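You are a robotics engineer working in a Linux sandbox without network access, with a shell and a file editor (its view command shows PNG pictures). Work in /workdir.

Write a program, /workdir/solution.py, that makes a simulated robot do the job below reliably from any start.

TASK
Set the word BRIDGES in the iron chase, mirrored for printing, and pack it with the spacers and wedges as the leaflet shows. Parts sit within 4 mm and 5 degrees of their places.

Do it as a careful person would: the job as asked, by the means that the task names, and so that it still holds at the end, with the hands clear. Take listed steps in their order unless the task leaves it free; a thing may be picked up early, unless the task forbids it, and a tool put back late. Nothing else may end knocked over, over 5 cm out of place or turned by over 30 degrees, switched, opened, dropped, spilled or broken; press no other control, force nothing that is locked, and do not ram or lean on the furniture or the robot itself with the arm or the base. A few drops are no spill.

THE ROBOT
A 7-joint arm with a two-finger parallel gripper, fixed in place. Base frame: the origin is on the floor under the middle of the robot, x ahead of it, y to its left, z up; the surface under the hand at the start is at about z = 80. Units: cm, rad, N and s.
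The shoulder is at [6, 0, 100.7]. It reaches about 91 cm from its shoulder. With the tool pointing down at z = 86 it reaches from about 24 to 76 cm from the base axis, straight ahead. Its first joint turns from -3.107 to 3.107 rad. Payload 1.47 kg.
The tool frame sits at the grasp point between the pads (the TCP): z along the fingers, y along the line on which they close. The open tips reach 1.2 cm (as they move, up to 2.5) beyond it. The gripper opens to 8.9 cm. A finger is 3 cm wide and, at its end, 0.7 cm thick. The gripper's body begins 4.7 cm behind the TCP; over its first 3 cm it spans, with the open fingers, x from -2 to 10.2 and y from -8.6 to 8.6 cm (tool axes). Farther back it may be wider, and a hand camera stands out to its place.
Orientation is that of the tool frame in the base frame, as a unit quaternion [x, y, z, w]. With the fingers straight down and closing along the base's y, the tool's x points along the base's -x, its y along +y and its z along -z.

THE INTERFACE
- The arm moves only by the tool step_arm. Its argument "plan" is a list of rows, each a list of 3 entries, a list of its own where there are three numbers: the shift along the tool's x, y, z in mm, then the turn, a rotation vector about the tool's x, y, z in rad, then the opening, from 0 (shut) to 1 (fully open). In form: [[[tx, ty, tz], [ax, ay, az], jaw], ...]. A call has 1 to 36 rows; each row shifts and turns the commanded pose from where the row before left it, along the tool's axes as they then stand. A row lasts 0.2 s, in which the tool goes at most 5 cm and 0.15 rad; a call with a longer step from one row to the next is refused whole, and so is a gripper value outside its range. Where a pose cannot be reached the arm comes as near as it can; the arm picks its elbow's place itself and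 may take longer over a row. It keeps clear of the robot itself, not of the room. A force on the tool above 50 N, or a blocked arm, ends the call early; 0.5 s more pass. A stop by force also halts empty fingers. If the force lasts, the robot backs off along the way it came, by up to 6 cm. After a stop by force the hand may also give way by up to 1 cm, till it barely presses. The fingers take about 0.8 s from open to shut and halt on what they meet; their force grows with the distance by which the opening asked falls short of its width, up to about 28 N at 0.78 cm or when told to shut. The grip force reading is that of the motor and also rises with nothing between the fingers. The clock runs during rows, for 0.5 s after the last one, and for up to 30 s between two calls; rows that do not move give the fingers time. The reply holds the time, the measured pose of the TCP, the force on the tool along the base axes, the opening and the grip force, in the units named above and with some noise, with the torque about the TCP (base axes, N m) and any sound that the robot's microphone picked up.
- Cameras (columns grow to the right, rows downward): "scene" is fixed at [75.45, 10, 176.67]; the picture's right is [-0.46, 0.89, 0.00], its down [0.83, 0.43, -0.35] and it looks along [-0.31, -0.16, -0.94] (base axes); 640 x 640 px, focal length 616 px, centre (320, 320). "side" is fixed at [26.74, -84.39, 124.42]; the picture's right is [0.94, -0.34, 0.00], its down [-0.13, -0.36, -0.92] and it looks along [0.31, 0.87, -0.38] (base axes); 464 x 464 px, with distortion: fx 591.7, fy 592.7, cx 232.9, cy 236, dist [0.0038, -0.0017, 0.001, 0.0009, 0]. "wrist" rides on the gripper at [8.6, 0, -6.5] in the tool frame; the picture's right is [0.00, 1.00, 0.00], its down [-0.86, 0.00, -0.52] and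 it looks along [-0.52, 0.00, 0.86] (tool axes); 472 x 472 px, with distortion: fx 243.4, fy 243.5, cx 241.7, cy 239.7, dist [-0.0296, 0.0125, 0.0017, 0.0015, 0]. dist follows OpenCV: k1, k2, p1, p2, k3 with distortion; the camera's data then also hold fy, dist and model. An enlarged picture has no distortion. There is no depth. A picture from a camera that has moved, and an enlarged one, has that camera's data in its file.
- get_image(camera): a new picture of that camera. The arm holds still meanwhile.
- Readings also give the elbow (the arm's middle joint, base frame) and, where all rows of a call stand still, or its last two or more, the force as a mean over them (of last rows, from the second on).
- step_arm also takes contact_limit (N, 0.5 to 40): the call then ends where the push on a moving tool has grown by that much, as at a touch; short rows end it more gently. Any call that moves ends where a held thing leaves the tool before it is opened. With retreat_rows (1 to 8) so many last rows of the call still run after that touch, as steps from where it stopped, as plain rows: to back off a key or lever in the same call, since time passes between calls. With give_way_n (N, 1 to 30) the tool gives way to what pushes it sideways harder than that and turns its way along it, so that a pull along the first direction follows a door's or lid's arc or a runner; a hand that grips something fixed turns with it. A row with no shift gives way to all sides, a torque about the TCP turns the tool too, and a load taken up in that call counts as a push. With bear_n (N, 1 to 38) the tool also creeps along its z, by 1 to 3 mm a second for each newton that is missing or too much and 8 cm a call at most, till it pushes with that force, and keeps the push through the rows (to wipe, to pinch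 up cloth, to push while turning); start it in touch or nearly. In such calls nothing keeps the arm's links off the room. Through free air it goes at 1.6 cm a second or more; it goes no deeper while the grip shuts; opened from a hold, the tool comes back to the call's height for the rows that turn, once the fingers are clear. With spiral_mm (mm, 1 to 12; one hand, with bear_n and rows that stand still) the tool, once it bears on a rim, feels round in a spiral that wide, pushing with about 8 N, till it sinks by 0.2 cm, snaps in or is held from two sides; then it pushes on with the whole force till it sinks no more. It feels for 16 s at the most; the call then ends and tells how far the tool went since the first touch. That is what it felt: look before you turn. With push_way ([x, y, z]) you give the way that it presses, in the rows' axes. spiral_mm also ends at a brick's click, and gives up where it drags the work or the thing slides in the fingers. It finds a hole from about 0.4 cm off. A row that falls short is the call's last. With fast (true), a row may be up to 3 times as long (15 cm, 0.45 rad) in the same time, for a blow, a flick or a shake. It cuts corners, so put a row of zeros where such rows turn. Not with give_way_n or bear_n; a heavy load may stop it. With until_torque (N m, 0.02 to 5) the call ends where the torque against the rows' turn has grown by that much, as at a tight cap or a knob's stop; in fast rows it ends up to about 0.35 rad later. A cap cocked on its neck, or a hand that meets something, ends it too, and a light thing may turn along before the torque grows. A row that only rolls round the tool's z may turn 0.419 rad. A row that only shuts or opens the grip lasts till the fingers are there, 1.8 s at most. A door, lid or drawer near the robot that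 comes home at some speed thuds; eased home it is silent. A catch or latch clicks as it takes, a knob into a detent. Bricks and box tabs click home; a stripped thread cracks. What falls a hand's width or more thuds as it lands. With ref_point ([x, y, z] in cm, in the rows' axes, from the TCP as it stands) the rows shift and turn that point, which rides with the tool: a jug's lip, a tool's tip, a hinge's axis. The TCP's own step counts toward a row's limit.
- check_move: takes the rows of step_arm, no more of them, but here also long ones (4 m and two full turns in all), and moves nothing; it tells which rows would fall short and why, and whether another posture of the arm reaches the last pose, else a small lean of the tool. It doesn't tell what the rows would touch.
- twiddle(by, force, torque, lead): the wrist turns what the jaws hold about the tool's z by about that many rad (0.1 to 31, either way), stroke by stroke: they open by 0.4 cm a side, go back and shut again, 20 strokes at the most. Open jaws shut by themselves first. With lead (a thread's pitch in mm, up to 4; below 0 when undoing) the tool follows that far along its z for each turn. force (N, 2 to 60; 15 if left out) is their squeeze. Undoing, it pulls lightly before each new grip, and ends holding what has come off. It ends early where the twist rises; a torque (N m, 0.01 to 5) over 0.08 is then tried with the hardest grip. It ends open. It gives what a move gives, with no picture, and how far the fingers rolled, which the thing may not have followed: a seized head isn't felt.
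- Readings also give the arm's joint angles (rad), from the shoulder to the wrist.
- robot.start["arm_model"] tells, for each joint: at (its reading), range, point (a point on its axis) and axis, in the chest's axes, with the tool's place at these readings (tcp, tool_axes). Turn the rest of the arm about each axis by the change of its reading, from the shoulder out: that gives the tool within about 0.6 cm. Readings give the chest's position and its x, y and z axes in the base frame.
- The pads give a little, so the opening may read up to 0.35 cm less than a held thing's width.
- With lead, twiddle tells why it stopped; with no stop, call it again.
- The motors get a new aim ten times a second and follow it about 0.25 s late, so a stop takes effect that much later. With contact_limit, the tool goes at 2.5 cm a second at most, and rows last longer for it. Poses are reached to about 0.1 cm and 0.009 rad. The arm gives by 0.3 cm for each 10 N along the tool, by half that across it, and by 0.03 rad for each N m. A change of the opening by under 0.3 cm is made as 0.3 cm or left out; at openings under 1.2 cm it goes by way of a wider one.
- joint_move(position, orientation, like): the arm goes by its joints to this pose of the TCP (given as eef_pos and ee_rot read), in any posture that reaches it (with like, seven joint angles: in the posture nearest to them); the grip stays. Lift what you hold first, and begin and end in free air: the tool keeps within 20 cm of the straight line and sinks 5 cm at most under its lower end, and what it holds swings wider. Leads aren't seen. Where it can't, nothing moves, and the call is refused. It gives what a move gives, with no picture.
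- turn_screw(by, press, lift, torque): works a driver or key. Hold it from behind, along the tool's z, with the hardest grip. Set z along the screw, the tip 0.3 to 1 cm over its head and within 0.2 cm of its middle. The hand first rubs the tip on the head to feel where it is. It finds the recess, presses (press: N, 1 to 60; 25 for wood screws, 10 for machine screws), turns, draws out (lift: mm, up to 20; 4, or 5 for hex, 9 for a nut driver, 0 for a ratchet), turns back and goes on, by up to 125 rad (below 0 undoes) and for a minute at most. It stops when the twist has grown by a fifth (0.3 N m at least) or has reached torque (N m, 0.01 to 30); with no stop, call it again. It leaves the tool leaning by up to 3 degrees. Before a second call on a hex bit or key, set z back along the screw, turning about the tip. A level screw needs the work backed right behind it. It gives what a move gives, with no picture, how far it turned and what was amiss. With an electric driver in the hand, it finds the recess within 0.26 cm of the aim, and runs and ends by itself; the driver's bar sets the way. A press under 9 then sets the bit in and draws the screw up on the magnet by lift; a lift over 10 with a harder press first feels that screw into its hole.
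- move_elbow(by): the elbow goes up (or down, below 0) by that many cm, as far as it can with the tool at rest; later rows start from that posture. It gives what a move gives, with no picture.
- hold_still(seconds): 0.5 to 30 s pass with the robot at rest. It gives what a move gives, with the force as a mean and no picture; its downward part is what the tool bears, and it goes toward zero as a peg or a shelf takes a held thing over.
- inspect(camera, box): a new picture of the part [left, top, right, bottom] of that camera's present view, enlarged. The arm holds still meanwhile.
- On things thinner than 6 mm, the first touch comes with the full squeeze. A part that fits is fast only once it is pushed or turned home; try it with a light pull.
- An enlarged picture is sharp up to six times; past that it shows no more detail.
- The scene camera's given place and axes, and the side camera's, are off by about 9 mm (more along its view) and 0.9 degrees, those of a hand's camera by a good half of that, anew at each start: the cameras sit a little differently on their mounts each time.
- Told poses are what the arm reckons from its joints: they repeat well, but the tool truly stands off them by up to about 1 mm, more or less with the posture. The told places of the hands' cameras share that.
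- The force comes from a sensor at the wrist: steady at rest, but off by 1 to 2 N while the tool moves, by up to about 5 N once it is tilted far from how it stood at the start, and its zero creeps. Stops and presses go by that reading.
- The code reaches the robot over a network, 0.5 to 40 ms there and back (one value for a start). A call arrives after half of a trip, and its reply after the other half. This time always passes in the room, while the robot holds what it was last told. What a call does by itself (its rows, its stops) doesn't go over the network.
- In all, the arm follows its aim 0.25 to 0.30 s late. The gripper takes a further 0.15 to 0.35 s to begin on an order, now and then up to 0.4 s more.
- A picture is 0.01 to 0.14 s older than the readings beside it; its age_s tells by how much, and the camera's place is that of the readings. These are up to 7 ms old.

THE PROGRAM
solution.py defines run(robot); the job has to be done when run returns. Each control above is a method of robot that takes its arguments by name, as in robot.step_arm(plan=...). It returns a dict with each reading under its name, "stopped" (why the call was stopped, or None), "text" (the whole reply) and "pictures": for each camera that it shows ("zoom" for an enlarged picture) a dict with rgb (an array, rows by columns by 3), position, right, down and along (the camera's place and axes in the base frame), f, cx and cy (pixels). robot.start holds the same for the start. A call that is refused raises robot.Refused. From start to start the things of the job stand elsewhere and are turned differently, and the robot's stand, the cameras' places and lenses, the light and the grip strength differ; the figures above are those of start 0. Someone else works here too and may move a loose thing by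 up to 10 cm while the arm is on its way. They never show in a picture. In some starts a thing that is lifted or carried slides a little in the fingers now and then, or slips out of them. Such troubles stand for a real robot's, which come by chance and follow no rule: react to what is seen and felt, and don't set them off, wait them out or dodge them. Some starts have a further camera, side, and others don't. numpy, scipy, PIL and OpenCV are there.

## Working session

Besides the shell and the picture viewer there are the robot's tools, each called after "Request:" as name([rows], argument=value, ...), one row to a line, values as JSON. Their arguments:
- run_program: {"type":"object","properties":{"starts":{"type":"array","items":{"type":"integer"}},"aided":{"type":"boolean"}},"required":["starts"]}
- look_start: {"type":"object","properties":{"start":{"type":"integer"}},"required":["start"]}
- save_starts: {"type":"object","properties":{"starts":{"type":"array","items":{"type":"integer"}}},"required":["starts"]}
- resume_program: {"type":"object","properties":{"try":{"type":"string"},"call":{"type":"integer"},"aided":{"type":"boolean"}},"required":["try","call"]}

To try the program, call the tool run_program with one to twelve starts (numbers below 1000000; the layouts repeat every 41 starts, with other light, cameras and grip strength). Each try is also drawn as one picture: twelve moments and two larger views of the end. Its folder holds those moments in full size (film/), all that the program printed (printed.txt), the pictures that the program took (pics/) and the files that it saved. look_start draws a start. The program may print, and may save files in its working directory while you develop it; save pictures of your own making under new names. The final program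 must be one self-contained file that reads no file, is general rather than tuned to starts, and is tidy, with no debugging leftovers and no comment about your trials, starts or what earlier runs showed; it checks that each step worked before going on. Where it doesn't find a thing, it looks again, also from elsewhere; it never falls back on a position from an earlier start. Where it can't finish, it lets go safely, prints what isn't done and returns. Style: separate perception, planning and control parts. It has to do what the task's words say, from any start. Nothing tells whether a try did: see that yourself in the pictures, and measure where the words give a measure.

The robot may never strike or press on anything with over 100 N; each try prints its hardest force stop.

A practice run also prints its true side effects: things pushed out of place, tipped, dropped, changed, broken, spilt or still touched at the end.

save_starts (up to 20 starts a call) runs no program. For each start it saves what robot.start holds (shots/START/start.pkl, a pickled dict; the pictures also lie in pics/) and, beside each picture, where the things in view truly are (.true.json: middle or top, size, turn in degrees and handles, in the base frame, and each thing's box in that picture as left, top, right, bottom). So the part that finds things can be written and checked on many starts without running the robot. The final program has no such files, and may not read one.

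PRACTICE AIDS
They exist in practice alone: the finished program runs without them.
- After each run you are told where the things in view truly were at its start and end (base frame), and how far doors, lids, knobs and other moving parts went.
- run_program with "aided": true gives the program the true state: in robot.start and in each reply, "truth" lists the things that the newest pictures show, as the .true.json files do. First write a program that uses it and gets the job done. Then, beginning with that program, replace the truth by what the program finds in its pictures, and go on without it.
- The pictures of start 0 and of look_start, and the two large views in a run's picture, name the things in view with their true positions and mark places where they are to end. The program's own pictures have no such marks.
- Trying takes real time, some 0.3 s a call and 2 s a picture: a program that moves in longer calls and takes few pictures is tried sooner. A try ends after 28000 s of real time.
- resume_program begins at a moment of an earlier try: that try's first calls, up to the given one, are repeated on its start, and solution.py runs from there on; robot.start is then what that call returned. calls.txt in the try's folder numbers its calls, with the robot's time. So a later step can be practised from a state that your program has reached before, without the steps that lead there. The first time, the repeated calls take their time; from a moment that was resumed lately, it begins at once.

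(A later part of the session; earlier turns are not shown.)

View /workdir/pics/m1.png

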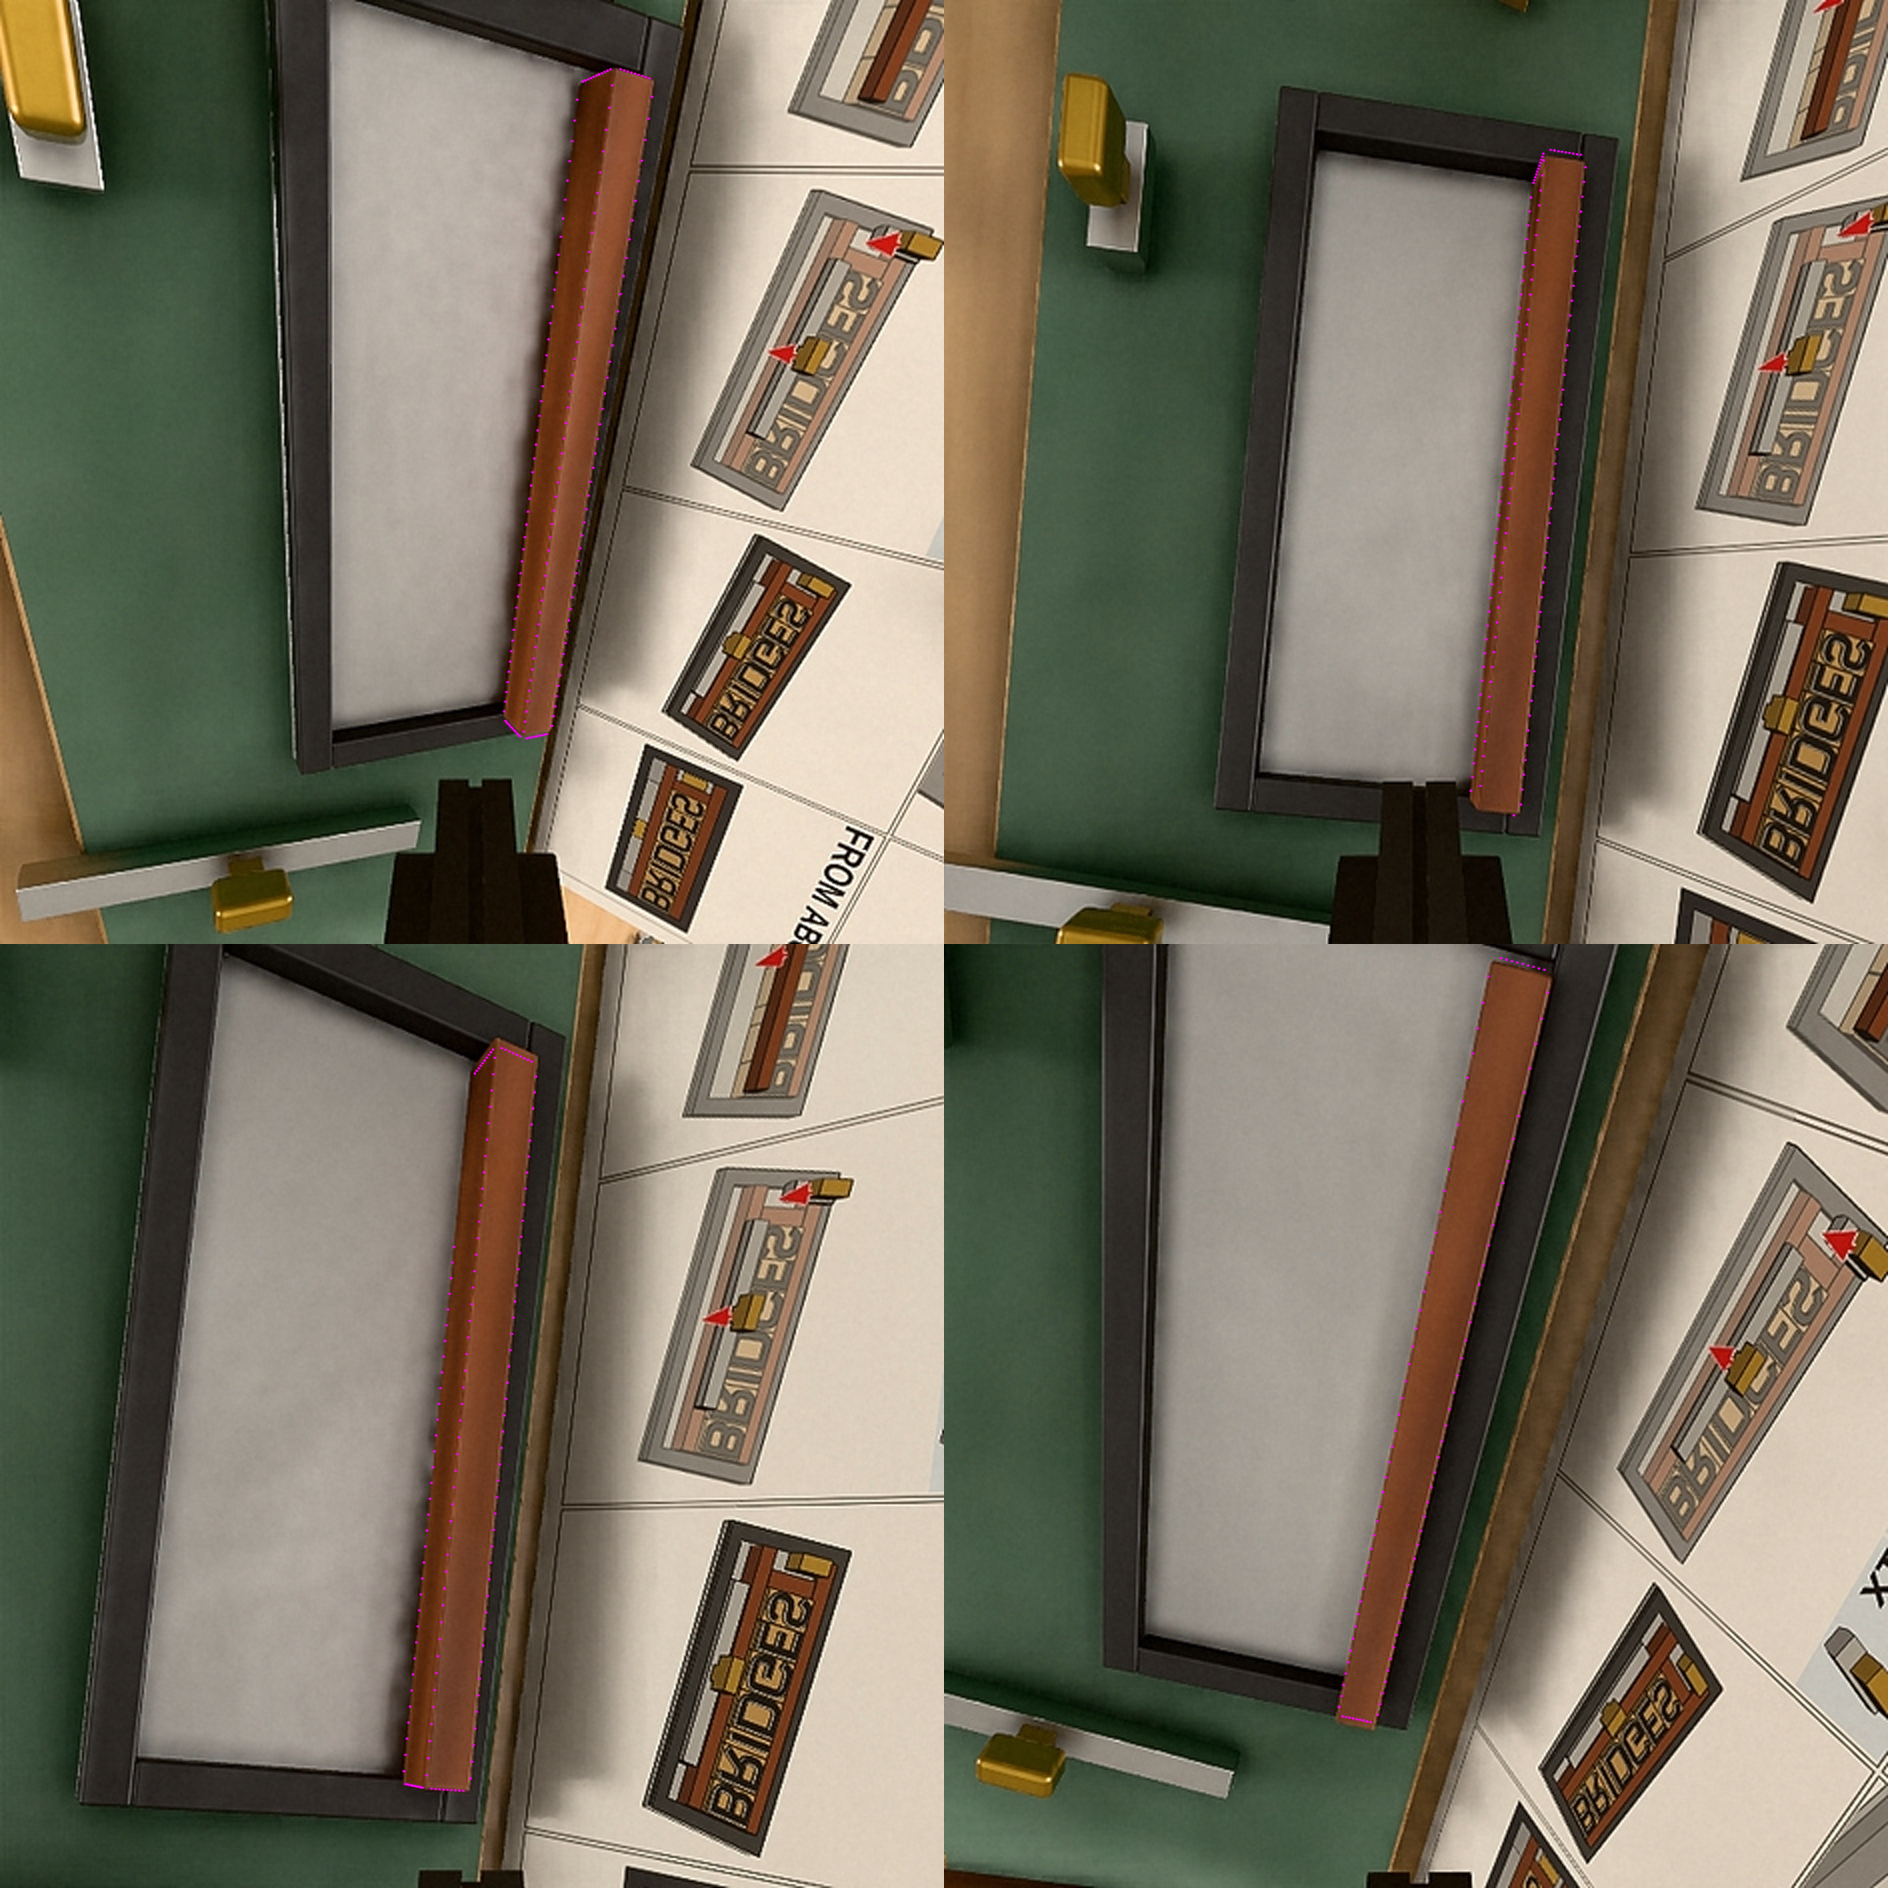

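```bash
cd /workdir; ls; wc -l src/*.py; ls tries | tail -5
```

```text
build.py
dev
pics
runs
shots
solution.py
src
start0
    90 src/arm.py
   443 src/control.py
   605 src/detect.py
   175 src/geometry.py
    47 src/hand.py
    21 src/head.py
   111 src/job.py
   255 src/parts.py
   469 src/planning.py
   221 src/vision.py
  2437 totalls: cannot access 'tries': No such file or directory
```

```bash
cd /workdir; cat src/job.py; cat src/planning.py
```

```text
from control import *
# ======================================================================================
# The job
# ======================================================================================

TRIES = 24      # for each slot


class Compositor:
    """Sets the parts one after another and checks each."""

    def __init__(self, robot):
        self.arm, self.scene, self.slots = Arm(robot), Scene(), layout()
        self.mover = Mover(self.arm, self.scene)
        self.scout = Scout(self.mover)
        self.handler = Handler(self.mover, self.scout)
        self.nudges = 0     # since a part was last set in

    def open_slots(self):
        """The slots that are not filled as they should be, in their order, each with its part or None."""
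        if not self.scene.bench:
            return dict.fromkeys(self.slots)
        return {slot: part for slot, part in assign(self.slots, self.scene).items()
                if part is None or not slot.is_filled_by(part, self.scene.bench.chase)}

    def work(self):
        """Finds the things, then works on the first open slot until none is left or one has had all its tries."""
        self.scout.take_stock()
        tries = dict.fromkeys(self.slots, 0)
        while self.open_slots() and max(tries.values()) < TRIES:
            slot, part = next(iter(self.open_slots().items()))
            tries[slot] += 1
            try:
                if self.arm.wound_up:
                    self.mover.unwind()
                self.advance(slot, part)
            except Setback as setback:
                self.recover(setback)

    def advance(self, slot, part):
        """Takes the next step towards filling a slot: seeks its part, nudges it, clears the way or sets it in."""
        scene, handler = self.scene, self.handler
        if part is None:
            return self.scout.survey_all()
        views = self.examine(part)
        if part.shape is not slot.shape or slot.is_filled_by(part, scene.bench.chase):
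            return
        strays = [other for other in later_parts(slot, self.slots, scene) if scene.in_chase(other, 1.5)]
        if self.nudges < 3 and slot.is_near(part, scene.bench.chase) and handler.snug(part, slot):
            self.nudges += 1
        elif strays:
            return self.set_aside(strays[-1], self.examine(strays[-1]), slot)
        elif handler.pick(part, setting_grips(part, slot, scene), views):
            handler.set_in(slot)
            handler.snug(part, slot)
            self.nudges = 0
        else:
            return self.set_aside(part, views, slot)
        self.scout.check_forme(self.slots)

    def examine(self, part):
        """Close views of a part, which may turn out to belong to another of the open slots."""
        return self.scout.examine(part, [slot.shape for slot in self.open_slots()])

    def set_aside(self, part, views, slot):
        """Puts a part on a free spot, upright if it can be; failing that, makes room round it."""
        scene, handler = self.scene, self.handler
        if handler.pick(part, rolling_grips(part, scene), views):
            return handler.roll_over()
        if handler.pick(part, staging_grips(part, scene), views):
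            return handler.put_down()
        for other in hindrances(part, later_parts(slot, self.slots, scene), scene):
            if handler.pick(other, staging_grips(other, scene), views):
                return handler.put_down()
        handler.drag(part)

    def recover(self, setback):
        """Frees the hand after a setback and looks again for the thing that is in doubt."""
        print(f'Looking again: {setback}.')
        doubted, chase = setback.doubted, self.scene.bench.chase
        try:
            self.handler.free_hand()
            if doubted is None:
                self.mover.unwind()
            elif doubted is not chase:
                self.scout.search_round(doubted.centre)
            if doubted and self.scene.in_chase(doubted, 8):
                self.scout.check_forme(self.slots)
        except Setback as second:
            print(f'That failed too: {second}.')

    def withdraw(self):
        """Puts down what is still held and takes the hand clear."""
        try:
            if self.mover.part:
                self.handler.free_hand()
            self.mover.travel(np.array([42, 0, TABLE + 28, self.arm.aim[3], 0, 0]))
        except Exception as trouble:
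            print(f'While withdrawing: {trouble}.')


def run(robot):
    """Does the job, and prints what is not done."""
    compositor = Compositor(robot)
    try:
        compositor.work()
    except Exception as trouble:
        print(f'Giving up: {trouble}.')
    compositor.withdraw()
    undone = ', '.join(slot.name for slot in compositor.open_slots())
    print(f'Not in place: {undone}.' if undone else 'BRIDGES is set and packed.')
from detect import *
# ======================================================================================
# Planning: the places in the chase
# ======================================================================================

JOINT = 0.02    # the gap that is aimed at between neighbours in the chase


@dataclass(eq=False)
class Slot:
    """A part's place in the chase and its way in, both in the chase's frame (x to the right, y away)."""
    name: str
    shape: Shape
    place: np.ndarray
    entry: tuple = (0, 0)       # where it is lowered, from its place
    dip: float = 0.5            # how far over the floor its lowest edge is while it slides
    slide: tuple = (0, 0, 0)    # the way in which it slides up to its neighbour
    overrun: float = 0.1        # how far beyond its place it may slide in feeling for that
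    tilt: float = 0.0           # how far its leading end hangs down till then
    drop: float = 0.0           # how far over the floor it is let go

    def error(self, part, chase):
        """How a part is shifted and turned from its place."""
        variants = [part, part.turned()] if part.shape.symmetric else [part]
        turns = [rotvec_of((inverse(chase.pose) @ v.pose)[:3, :3] @ self.place[:3, :3].T) for v in variants]
        return carry(inverse(chase.pose), part.centre) - self.shape.centre(self.place), min(turns, key=np.linalg.norm)

    def is_filled_by(self, part, chase):
        """Whether a part is seen to sit well within the 4 mm and 5 degrees that are allowed."""
        shift, turn = self.error(part, chase)
        return part.match > LIKELY and np.linalg.norm(shift) < 0.29 and np.linalg.norm(turn) < 0.065

    def is_near(self, part, chase):
        """Whether pushing, or pressing a wedge, will bring a part into its place."""
        shift, turn = self.error(part, chase)
        if self.shape.kind == 'wedge':
            return (np.abs(shift) < [0.27, 0.3, 0.8]).all() and np.linalg.norm(turn) < 0.15
        return (shift > [-1.3, -2.6, -0.3]).all() and (shift < 0.3).all() and (np.abs(turn) < [0.08, 0.08, 0.3]).all()

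    def on_way_in(self, height, offset):
        """The part's pose at the entry, with its lowest edge at a height over the floor."""
        end = self.place[:3, 3] + np.array(self.slide) * self.shape.size[0] / 2
        tilted = turned_about(self.place, end, np.cross(Z, self.slide) * self.tilt)
        return shifted(tilted, [*np.add(self.entry, offset), height])

    def allows(self, planned, hold):
        """Whether a hold is still close enough to the planned one to set the part with it."""
        change = inverse(planned) @ hold
        sideways = 1.5 if self.shape is LONG_SPACER else 0.5 if self.shape.kind == 'wedge' else 0.25
        turn = np.linalg.norm(rotvec_of(change[:3, :3]))
        return abs(change[0, 3]) < sideways and -0.5 < change[2, 3] < 0.2 and turn < 0.1


def layout():
    """The slots in the leaflet's order.  The word runs from right to left, as its print is its mirror image."""
    right, far = np.array(CHASE_ROOM) / 2
    spacer, wedge = LONG_SPACER.size[1], LONG_WEDGE.size[1]
    row = far - spacer - LETTER_LENGTH / 2 - 2 * JOINT
    near = row - (LETTER_LENGTH + spacer) / 2 - JOINT
    beside = {'entry': (-0.6, -1.2), 'slide': X}
    endwise = {'dip': 0.45, 'slide': X, 'overrun': 0.3, 'tilt': 0.05}

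    def place(x, y, yaw=0.0):
        return make_pose((x, y, CHASE_FLOOR), spin(Z * yaw))

    slots = [Slot('far spacer', LONG_SPACER, place(0, far - spacer / 2 - JOINT), entry=(-0.5, -1.8), **endwise)]
    edge = right
    for letter in LETTERS:
        edge -= JOINT + letter.size[0]
        slots.append(Slot(letter.name, letter, place(edge + letter.size[0] / 2, row), **beside))
    return slots + [
        Slot('short spacer', SHORT_SPACER, place(edge - JOINT - spacer / 2, row, np.pi / 2), **beside),
        Slot('near spacer', LONG_SPACER, place(0, near), entry=(-0.5, -1.3), drop=0.45, **endwise),
        Slot('long wedge', LONG_WEDGE, place(0, wedge / 2 - far + 3 * JOINT)),
        Slot('short wedge', SHORT_WEDGE, place(wedge / 2 - right + 4 * JOINT, row, np.pi / 2),
             entry=(0, 0.45), dip=1.25, slide=-Y, overrun=0.15, tilt=0.2)]


def assign(slots, scene):
    """For each slot the nearest part of its shape that no earlier slot has taken, or None."""
    free, chosen = list(scene.parts), {}
    for slot in slots:
        chosen[slot] = min((part for part in free if part.shape is slot.shape), default=None,
                           key=lambda part: np.linalg.norm(slot.error(part, scene.bench.chase)[0]))
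        free = [part for part in free if part is not chosen[slot]]
    return chosen


def later_parts(slot, slots, scene):
    """The known parts for the slots after a slot, in their order."""
    parts = assign(slots, scene)
    return [parts[later] for later in slots[slots.index(slot) + 1:] if parts[later]]


# ======================================================================================
# Planning: reach, routes and viewpoints
# ======================================================================================

SHOULDER = np.array([6.0, 0.0, 100.7])
WRIST_BACK, WRIST_ASIDE = 24.7, 7.6     # where the wrist bends: behind the TCP, and off the tool's axis
LONGEST_REACH = 61.0                    # from the shoulder to the wrist
WIDEST_HEADING = 2.6                    # from the way out from the robot


def stretch(tools):
    """How far the arm has to stretch for tool poses, less what it can."""
    fingers = tools[..., :3, 2]
    arm = tools[..., :3, 3] - WRIST_BACK * fingers - SHOULDER
    along = (arm * fingers).sum(-1)
    return np.hypot(along, np.linalg.norm(arm - along[..., None] * fingers, axis=-1) - WRIST_ASIDE) - LONGEST_REACH


def strain(tools):
    """The stretch, but infinite where the wrist cannot roll so far."""
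    fingers, side, place = tools[..., :3, 2], tools[..., :3, 0], tools[..., :3, 3]
    level = side[..., :2] + fingers[..., :2] * (side[..., 2] / (1 - fingers[..., 2] + 1e-9))[..., None]
    roll = wrap(np.arctan2(level[..., 1], level[..., 0]) - np.arctan2(place[..., 1], place[..., 0]))
    return np.where(np.abs(roll) < WIDEST_HEADING, stretch(tools), np.inf)


def lean_of(tools):
    """How far the fingers are from pointing straight down."""
    return np.arccos(np.clip(-tools[..., 2, 2], -1, 1))


def routes(start, goal, body, obstacles, level):
    """Free ways between two stances, shortest first.  On a long way the body keeps over a level."""
    def via(stance, height, back):
        rise = max(height - body.placed(pose_of(stance)).lowest(), 0)
        return stance + np.r_[-np.clip(stance[0] - 38, 0, back), 0, rise, 0, 0, 0]

    def margin(stance):
        return min(body.clearances(pose_of(stance), obstacles, 1.0)[0] - 0.05, 0.8)

    def free(a, b, least):
        tools = np.array([pose_of(s) for s in between(a, b, 1.2, 0.08)])
        return stretch(tools).max() < 1.5 and body.clearances(tools, obstacles, 1.0).min() > least

    first, last = margin(start), margin(goal)
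    if np.linalg.norm((goal - start) * [1, 1, 0, 10, 10, 10]) < 6 and free(start, goal, min(first, last)):
        yield [goal]
    for rise, back in sorted(itertools.product((0, 2.5, 6, 12, 20, 27), (0, 6, 13, 22)), key=sum):
        a, b = via(start, level + rise, back), via(goal, level + rise, back)
        if free(start, a, first) and free(b, goal, last) and free(a, b, 0.75):
            yield [a, b, goal]


def viewpoints(point, way, distance, headings, mount, now, body, obstacles, blockers):
    """Stances from which the camera sees a point along about a way, the best first.

    For the sake of reach and room, the line of sight may give outwards and the camera may stand farther off.
    """
    outward, tools, costs = unit([*point[:2], 0]), [], []
    gives, extras, angles = (0, 0.1, 0.2, 0.35, 0.55, 0.8), (0, 2, 5, 10, 16), (0.25, 0.42)
    for give, extra, heading, angle in itertools.product(gives, extras, headings, angles):
        ray, upright = unit(unit(way) + give * outward), pointing(heading)
        axes = swing(upright @ [-np.sin(angle), 0, np.cos(angle)], ray) @ upright
        tools.append(make_pose(point - (distance + extra) * ray - axes @ mount[:3, 3], axes))
        costs.append(6 * give + 0.15 * extra + 0.4 * abs(heading - now[3]) + lean_of(tools[-1]) + 3 * angle)
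    tools, costs = np.array(tools), np.array(costs)
    usable = (strain(tools) < 0) & (np.hypot(*tools[:, :2, 3].T) > 28) & (lean_of(tools) < 0.9)
    for tool in tools[usable][np.argsort(costs[usable])]:
        eye = carry(tool, mount[:3, 3])
        if body.clearances(tool, obstacles, 2)[0] > 1.5 and not blockers.hide(eye, point[None])[0]:
            yield stance_of(tool)


# ======================================================================================
# Planning: grips, and spots to put a part down
# ======================================================================================

ROLL = 0.52     # how far the hand rolls a lying spacer before it tips it over


@dataclass
class Grip:
    """A way to pinch a part."""
    frame: np.ndarray       # the pose in which the part is taken to be, from where it lies
    hold: np.ndarray        # the tool's pose in that frame
    width: float            # of the part between the pads
    opening: float          # of the fingers on their way to it
    merit: float = 0.0


def best_first(grips):
    return sorted(grips, key=lambda grip: -grip.merit)


def workable(part, pose, holds, width, merits, scene, skew=0.0):
    """Those of the holds, all of one width, that the hand can take on a part that is taken to be at a pose."""
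    tools = pose @ holds
    keep = (strain(tools) < 0) & (lean_of(tools) < 1.1)
    holds, tools, merits = holds[keep], tools[keep], merits[keep]
    frame, obstacles, grips = inverse(part.pose) @ pose, scene.obstacles(part) + part.boxes, []
    above = tools + make_pose(1.5 * way_out(tools)) - np.eye(4)
    pinching = finger_boxes(width).clearances(tools, scene.obstacles(part), 0.45)
    body = (palm_boxes(width + 1.2 + 3 * skew) + wrist_boxes()).clearances(tools, obstacles, 1.5)
    for play in (0.6, 0.3):
< truncated lines 310-323 >
..., axis=1))[:2]
    if shape.kind == 'wedge':
        options = [(Y, along, 0, 2.6)] + [(X, across, 0, 2.6)] * (shape is SHORT_WEDGE)
    elif shape is LONG_SPACER:
        options = [(Y, along, offset, 0.9) for offset in (0, -2, 2, -4, 4)]
    else:
        options = [(Y, along, across / 2 - 0.25 - FINGER_HALF_WIDTH, 1.15 if shape.kind == 'letter' else 1.08)]
    grips = []
    for (closing, width, offset, height), sign in itertools.product(options, (1, -1)):
        hold = hold_at(turn @ [offset, 0, height], sign * turn @ closing, -Z, width)
        tool = scene.bench.chase.pose @ slot.place @ hold
        room = (palm_boxes(width + 0.5) + wrist_boxes()).clearances(tool, scene.obstacles(part), 1)[0]
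        if room > 0.5 and strain(tool) < 0:
            for pose in [part.pose, part.turned().pose][:1 + shape.symmetric]:
                roll = abs(stance_of(pose @ hold)[3] - stance_of(tool)[3])
                merit = room - 0.25 * abs(offset) - 0.1 * roll
                grips += workable(part, pose, hold[None], width, np.array([merit]), scene)
    return best_first(grips)


def pinches(part, axis, sink):
    """Holds across one axis of a part's handle, and their merits, which grow with the area that the pads cover."""
    span = np.reshape(part.shape.handle, (3, 2))
    middle, sizes, closing = span.mean(1), np.ptp(span, axis=1), np.eye(3)[axis]
    face = grid(*[0 if i == axis else np.arange(0.05, size, 0.1) - size / 2 for i, size in enumerate(sizes)])
    offsets = np.arange(-3, 4) * max(0.4, (sizes.max() / 2 - 3) / 3)
    leans = spin(closing * np.radians(np.arange(0, 360, 7.5))[:, None]) @ (Y if axis == 2 else -Z)
    holds, merits = [], []
    for fingers, offset in itertools.product(leans[leans @ part.pose[2, :3] < -0.45], offsets):
        side = np.cross(closing, fingers)
        covered = (face @ fingers)[np.abs(face @ side - offset) < FINGER_HALF_WIDTH]
        for depth in covered.min() + np.arange(0.25, 2.3, 0.25) if len(covered) else ():
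            area = 0.01 * (covered < depth).sum()
            if area > 0.25:
                tip = middle + offset * side + (depth + sink) * fingers
                holds += [hold_at(tip, sign * closing, fingers, sizes[axis]) for sign in (1, -1)]
                scant = area < 0.5 or depth - covered.min() < 0.4
                merits += [1.5 * np.log(min(area, 2.5)) - 0.25 * abs(offset) - 30 * scant] * 2
    return np.reshape(holds, (-1, 4, 4)), np.array(merits)


def loose_grips(part, scene, skew=np.zeros(3)):
    """All grips on a part where it lies: across any pair of faces, leaning along the pads by any angle.

    With a skew (a rotation vector) the pads are not parallel to the faces.
    """
    pose, grips = turned_about(part.pose, part.centre, skew), []
    widths = np.ptp(np.reshape(part.shape.handle, (3, 2)), axis=1)
    for axis, width in enumerate(widths[:3 if part.shape.kind == 'spacer' else 2]):
        if width <= WIDEST_GAP - 2 and abs(part.pose[2, axis]) <= 0.75:
            holds, merits = pinches(part, axis, width / 2 * abs(pose[2, axis] - part.pose[2, axis]))
            clear = finger_boxes(width + 0.1).clearances(holds, part.shape.boxes, 0.1) > 0
            grips += workable(part, pose, holds[clear], width, merits[clear], scene, np.linalg.norm(skew))
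    return best_first(grips)


def attitudes_for(part):
    """The attitudes in which to put a part down, each with its worth: upright, on a side, or as it lies."""
    up = part.pose[2, :3]
    resting = np.eye(3)[np.argmax(np.abs(up))] * np.sign(up[np.argmax(np.abs(up))])
    ups = [(Z, 20)] + [(-Z, 20)] * (part.shape.kind == 'spacer')
    if resting[2] < -0.5:
        ups += [(way, 10) for way in (X, -X, Y, -Y)]
    elif resting[2] < 0.5:
        ups.append((resting, 0))
    return [(swing(way, Z) if way[2] > -0.5 else spin(X * np.pi), worth) for way, worth in ups]


def grounded(shape, attitude):
    """The pose in which a shape in an attitude stands over the origin."""
    pose = make_pose(rotation=attitude)
    return shifted(pose, -Z * shape.boxes.placed(pose).lowest() - shape.centre(pose) * [1, 1, 0])


def landing_poses(part, closing):
    """Poses over the origin in which a part may be let go, some slanting about the pads' axis, and their worths."""
    shape, poses, worths = part.shape, [], []
    steepest = 0.18 if min(shape.size[:2]) < 0.6 * shape.size[2] else 0.31
    for (attitude, worth), slant in itertools.product(attitudes_for(part), (0, 0.09, -0.09, 0.17, -0.17, 0.3, -0.3)):
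        if abs(slant) < steepest and (shape.radius < 3 or not slant or abs(closing[0]) > 0.9):
            poses.append(grounded(shape, attitude @ spin(slant * closing)))
            worths.append(worth - 6 * abs(slant))
    return np.array(poses), np.array(worths)


def landings(part, grips):
    """Grips, each with a pose over the origin in which it can let the part go on a level top, the best first."""
    found, cache = [], {}
    for grip in grips:
        key = (*np.round(grip.hold[:3, 1], 2), grip.opening)
        if key not in cache:
            hand = finger_boxes(grip.width) + finger_boxes(grip.opening), palm_boxes(grip.opening) + wrist_boxes()
            cache[key] = *landing_poses(part, grip.hold[:3, 1]), [boxes.corners().reshape(-1, 3) for boxes in hand]
        poses, worths, corners = cache[key]
        tools = poses @ grip.hold
        fingers, body = ((points @ tools[:, 2, :3].T).min(0) + tools[:, 2, 3] for points in corners)
        totals = grip.merit + worths + 5 * np.minimum(fingers, 0.4) + np.minimum(body, 1.2) - lean_of(tools)
        usable = (fingers > 0.12) & (body > 0.4) & (lean_of(tools) < 1.15)
        found += [(totals[i], grip, poses[i]) for i in np.flatnonzero(usable)]
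    return [(grip, pose) for _, grip, pose in sorted(found, key=lambda row: -row[0])]


def borne_poses(shape, landing, board):
    """Poses like the landing, wholly on the board or on the table just before it; and which are on the board."""
    spots = np.concatenate([grid(np.arange(-30, 31, 2.5), np.arange(-7, 8, 2), BOARD.size[2]),
                            grid(np.arange(-28, 29, 4), -14.5, 0)])
    turns = spin(Z * np.arange(12)[:, None] * np.pi / 6)
    poses = (board.pose @ make_pose(spots[:, None], turns) @ landing).reshape(-1, 4, 4)
    corners = shape.boxes.placed(inverse(board.pose) @ poses).corners().reshape(len(poses), -1, 3)
    on_board = corners[..., 2].min(1) > BOARD.size[2] / 2
    within = (np.abs(corners[..., :2]) < np.array(BOARD.size[:2]) / 2 - 0.3).all(axis=(1, 2))
    borne = np.where(on_board, within, corners[..., 1].min(1) > -17.5)
    return poses[borne], on_board[borne]


def free_spots(part, grip, landing, scene):
    """Poses like the landing with room round them for the part and the hand, and in easy reach; the best first."""
    poses, on_board = borne_poses(part.shape, landing, scene.bench.board)
    tools, upright = poses @ grip.hold, make_pose(poses[:, :3, 3] + 3.5 * Z, pointing(0))
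    keep = (strain(tools) < -1) & (strain(upright) < -3)
    poses, tools, on_board = poses[keep], tools[keep], on_board[keep]
    corners = part.shape.boxes.placed(landing).corners().reshape(-1, 3)
    footprint = Boxes.spanning(np.c_[corners.min(0), corners.max(0)])
    neighbours = boxes_of(scene.others(part) + [scene.bench.chase]) + scene.clutter + scene.bench.leaflet.boxes.grown(4)
    room = footprint.clearances(poses @ inverse(landing) @ make_pose(0.01 * Z), neighbours, 4.0)
    wrists = tools[:, :3, 3] - WRIST_BACK * tools[:, :3, 2]
    costs = (0.03 * np.linalg.norm(poses[:, :2, 3] - part.centre[:2], axis=1) - room + 1.5 * ~on_board
             + 0.1 * np.abs(np.hypot(*wrists[:, :2].T) - 52) + 0.2 * np.abs(np.arctan2(tools[:, 1, 0], tools[:, 0, 0])))
    hand, obstacles = hand_boxes(grip.opening), scene.obstacles(part)
    fingers = np.arange(len(hand)) < len(finger_boxes(0))
    for i in [i for i in np.argsort(costs) if room[i] > 1.6][:300]:
        littered = not on_board[i] and (part.shape.boxes.placed(poses[i]).distances(scene.litter) < 2).sum() > 20
        if not littered and (hand.placed(tools[i]).gaps(obstacles, 1) > np.where(fingers, 0.1, 0.35)).all():
            yield poses[i]


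def staging_grips(part, scene):
    """Grips with which a part can be put down on a free spot, upright if possible, the best first.

    A small part that the hand cannot take squarely may be taken askew: leaning outwards, or turned.
    """
    outwards = unit(np.cross(part.centre, Z))
    skews = [lean * outwards + turn * Z for lean in (0, 0.14, 0.27, 0.4) for turn in (0, 0.25, -0.25)]
    skews.sort(key=np.linalg.norm)
    for skew in skews if part.shape.radius < 3 else skews[:1]:
        tried = []
        for grip, landing in landings(part, loose_grips(part, scene, skew)):
            tool = landing @ grip.hold
            if len(tried) < 25 and not any(np.allclose(tool[:3, :3], other, atol=0.05) for other in tried):
                tried.append(tool[:3, :3])
                if next(free_spots(part, grip, landing, scene), None) is not None:
                    yield grip


def rolling_grips(part, scene):
    """Grips on the upper third of a long spacer that lies on its side, the best first."""
    if part.shape is not LONG_SPACER or abs(part.pose[2, 1]) < 0.9:
        return []
    up, width = Y * np.sign(part.pose[2, 1]), LONG_SPACER.size[2]
    offsets, signs = grid(np.arange(-4, 5, 2), [1, -1], 0).T[:2]
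    holds = [hold_at(offset * X + width / 2 * Z + 0.15 * up, sign * Z, -up, width)
             for offset, sign in zip(offsets, signs)]
    return best_first(workable(part, part.pose, np.array(holds), width, -0.25 * np.abs(offsets), scene))


def rolled_landings(part):
    """Poses over the origin in which a spacer that lay on its side stands on one edge, rolled either way."""
    flat = swing(Y * np.sign(part.pose[2, 1]), Z)
    return [grounded(part.shape, spin(X * roll) @ flat) for roll in (ROLL, -ROLL)]


def squared(tool, planned):
    """A tool pose moved to where it is wanted, with the planned fingers' direction."""
    return make_pose(tool[:3, 3], swing(tool[:3, 2], planned[:3, 2]) @ tool[:3, :3])


def pinched(part, tool, grip):
    """A part's pose once the pads have squared and centred it."""
    pose = part.pose @ grip.frame
    handle = carry(pose, np.reshape(part.shape.handle, (3, 2)).mean(1))
    pose = turned_about(pose, handle, rotvec_of(swing(pose[:3, :3] @ grip.hold[:3, 1], tool[:3, 1])))
    return shifted(pose, tool[:3, 1] * (tool[:3, 1] @ (tool[:3, 3] - handle)))


def settled(part, roll=np.zeros(3)):
    """A part's pose once it has rolled over its lowest edge and sunk onto its nearest face."""
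    corners = part.boxes.corners().reshape(-1, 3)
    pivot = corners[np.argmin(corners[:, 2])]
    pose = turned_about(part.pose, pivot, roll)
    axis = np.argmax(np.abs(pose[2, :3]))
    pose = turned_about(pose, pivot, rotvec_of(swing(pose[:3, axis] * np.sign(pose[2, axis]), Z)))
    return righted(Thing(part.shape, pose)).pose


# ======================================================================================
# Planning: making room, and pushing with the fingertips
# ======================================================================================


def hindrances(part, loose, scene):
    """Those of the loose parts that keep the hand from a part, or the part from being slid free; nearest first."""
    def frees(gone):
        cleared = replace(scene, parts=[other for other in scene.parts if other not in gone])
        return loose_grips(part, cleared) or (drag_plan(part, cleared) and not drag_plan(part, scene))

    gaps = {other: other.boxes.gaps(part.boxes, 7).min() for other in loose if other is not part}
    near = sorted((other for other in gaps if gaps[other] < 7), key=gaps.get)
    return [other for other in near if frees([other])] or (near if near and frees(near) else [])


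def drag_plan(part, scene):
    """A pose of the shut fingers on a part's top, and the shift that slides it furthest into the open; or None."""
    obstacles = scene.obstacles(part)
    beside = obstacles[obstacles.tops() > part.boxes.lowest() + 0.4]
    angles = np.arange(16) * np.pi / 8
    shifts = np.concatenate([np.c_[np.cos(angles), np.sin(angles), 0 * angles] * length for length in (0.7, 1.5, 3)])
    steps = part.pose + make_pose(np.linspace(0, 1, 5)[:, None, None] * shifts) - np.eye(4)
    rooms = part.shape.boxes.clearances(steps, beside, 3).reshape(5, -1)
    middle = Boxes.spanning(np.clip(part.shape.handle, -2.5, 4))
    gains = middle.clearances(steps[-1], beside, 3) - middle.clearances(part.pose, beside, 3)
    merits = np.where((rooms.min(0) > min(rooms[0, 0], 0.2) - 0.1) & (gains > 0.3), gains, -np.inf)
    merits -= 0.05 * np.linalg.norm(part.centre + shifts - scene.bench.board.centre, axis=1)
    top, across = np.r_[part.centre[:2], part.boxes.tops().max()], unit(np.cross(Z, part.pose[:3, 0] + 1e-3 * Y))
    offsets = grid([0, -1, 1, -2.5, 2.5], [0, -0.5, 0.5], 0) * [min(part.shape.radius / 3, 1), 1, 0]
    for offset, sign in itertools.product(offsets, (1, -1)):
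        tool = hold_at(top + offset[0] * np.cross(across, Z) + offset[1] * across, sign * across, -Z, 0)
        if np.isfinite(merits.max()) and strain(tool) < 0 and hand_boxes(0).clearances(tool, obstacles, 1)[0] > 0.1:
            return tool, shifts[np.argmax(merits)]
    return None


def fingertip_poses(point, chase):
    """The two poses of the shut fingers, tips at a point, in which their flat backs face the chase's long sides."""
    return [hold_at(point, sign * chase.pose[:3, 1], -Z, 0) for sign in (1, -1)]


def push_plan(part, slot, scene):
    """How the shut fingertips push a part up to its place, first away from the robot, then to the right.

    Returns their first spot, the way, the distance to the part and the distance from there; None if they don't fit.
    """
    chase = scene.bench.chase
    shift = slot.error(part, chase)[0]
    way = X if shift[1] > -0.15 and shift[0] < -0.15 and part.shape is not LONG_SPACER else Y
    corners = part.shape.boxes.placed(inverse(chase.pose) @ part.pose).corners().reshape(-1, 3)
    middle = corners.mean(0)
    face = middle + way * ((corners - middle) @ way).min()
    low = part.shape is LONG_SPACER and face[1] > 0
    height = CHASE_FLOOR + (0.4 if low else 1.2)
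    thickness = FINGER_HALF_WIDTH if way is X else 1.3 if low or part.shape.kind == 'letter' else 0.8
    run_up, distance = 0.5, (slot.shape.boxes.placed(slot.place).corners() @ way).min() - face @ way
    for aside in (0, 0.5, 1.05, -0.5, -1.05):
        spots = face * [1, 1, 0] + height * Z + aside * np.cross(Z, way) - thickness * way
        spots = carry(chase.pose, spots + np.outer([-run_up, distance - 0.35], way))
        tools = np.array([fingertip_poses(spot, chase)[0] for spot in spots])
        if finger_boxes(0).clearances(tools, scene.obstacles(part), 1).min() > 0.05:
            return spots[0], chase.pose[:3, :3] @ way, run_up, distance
    return None
```

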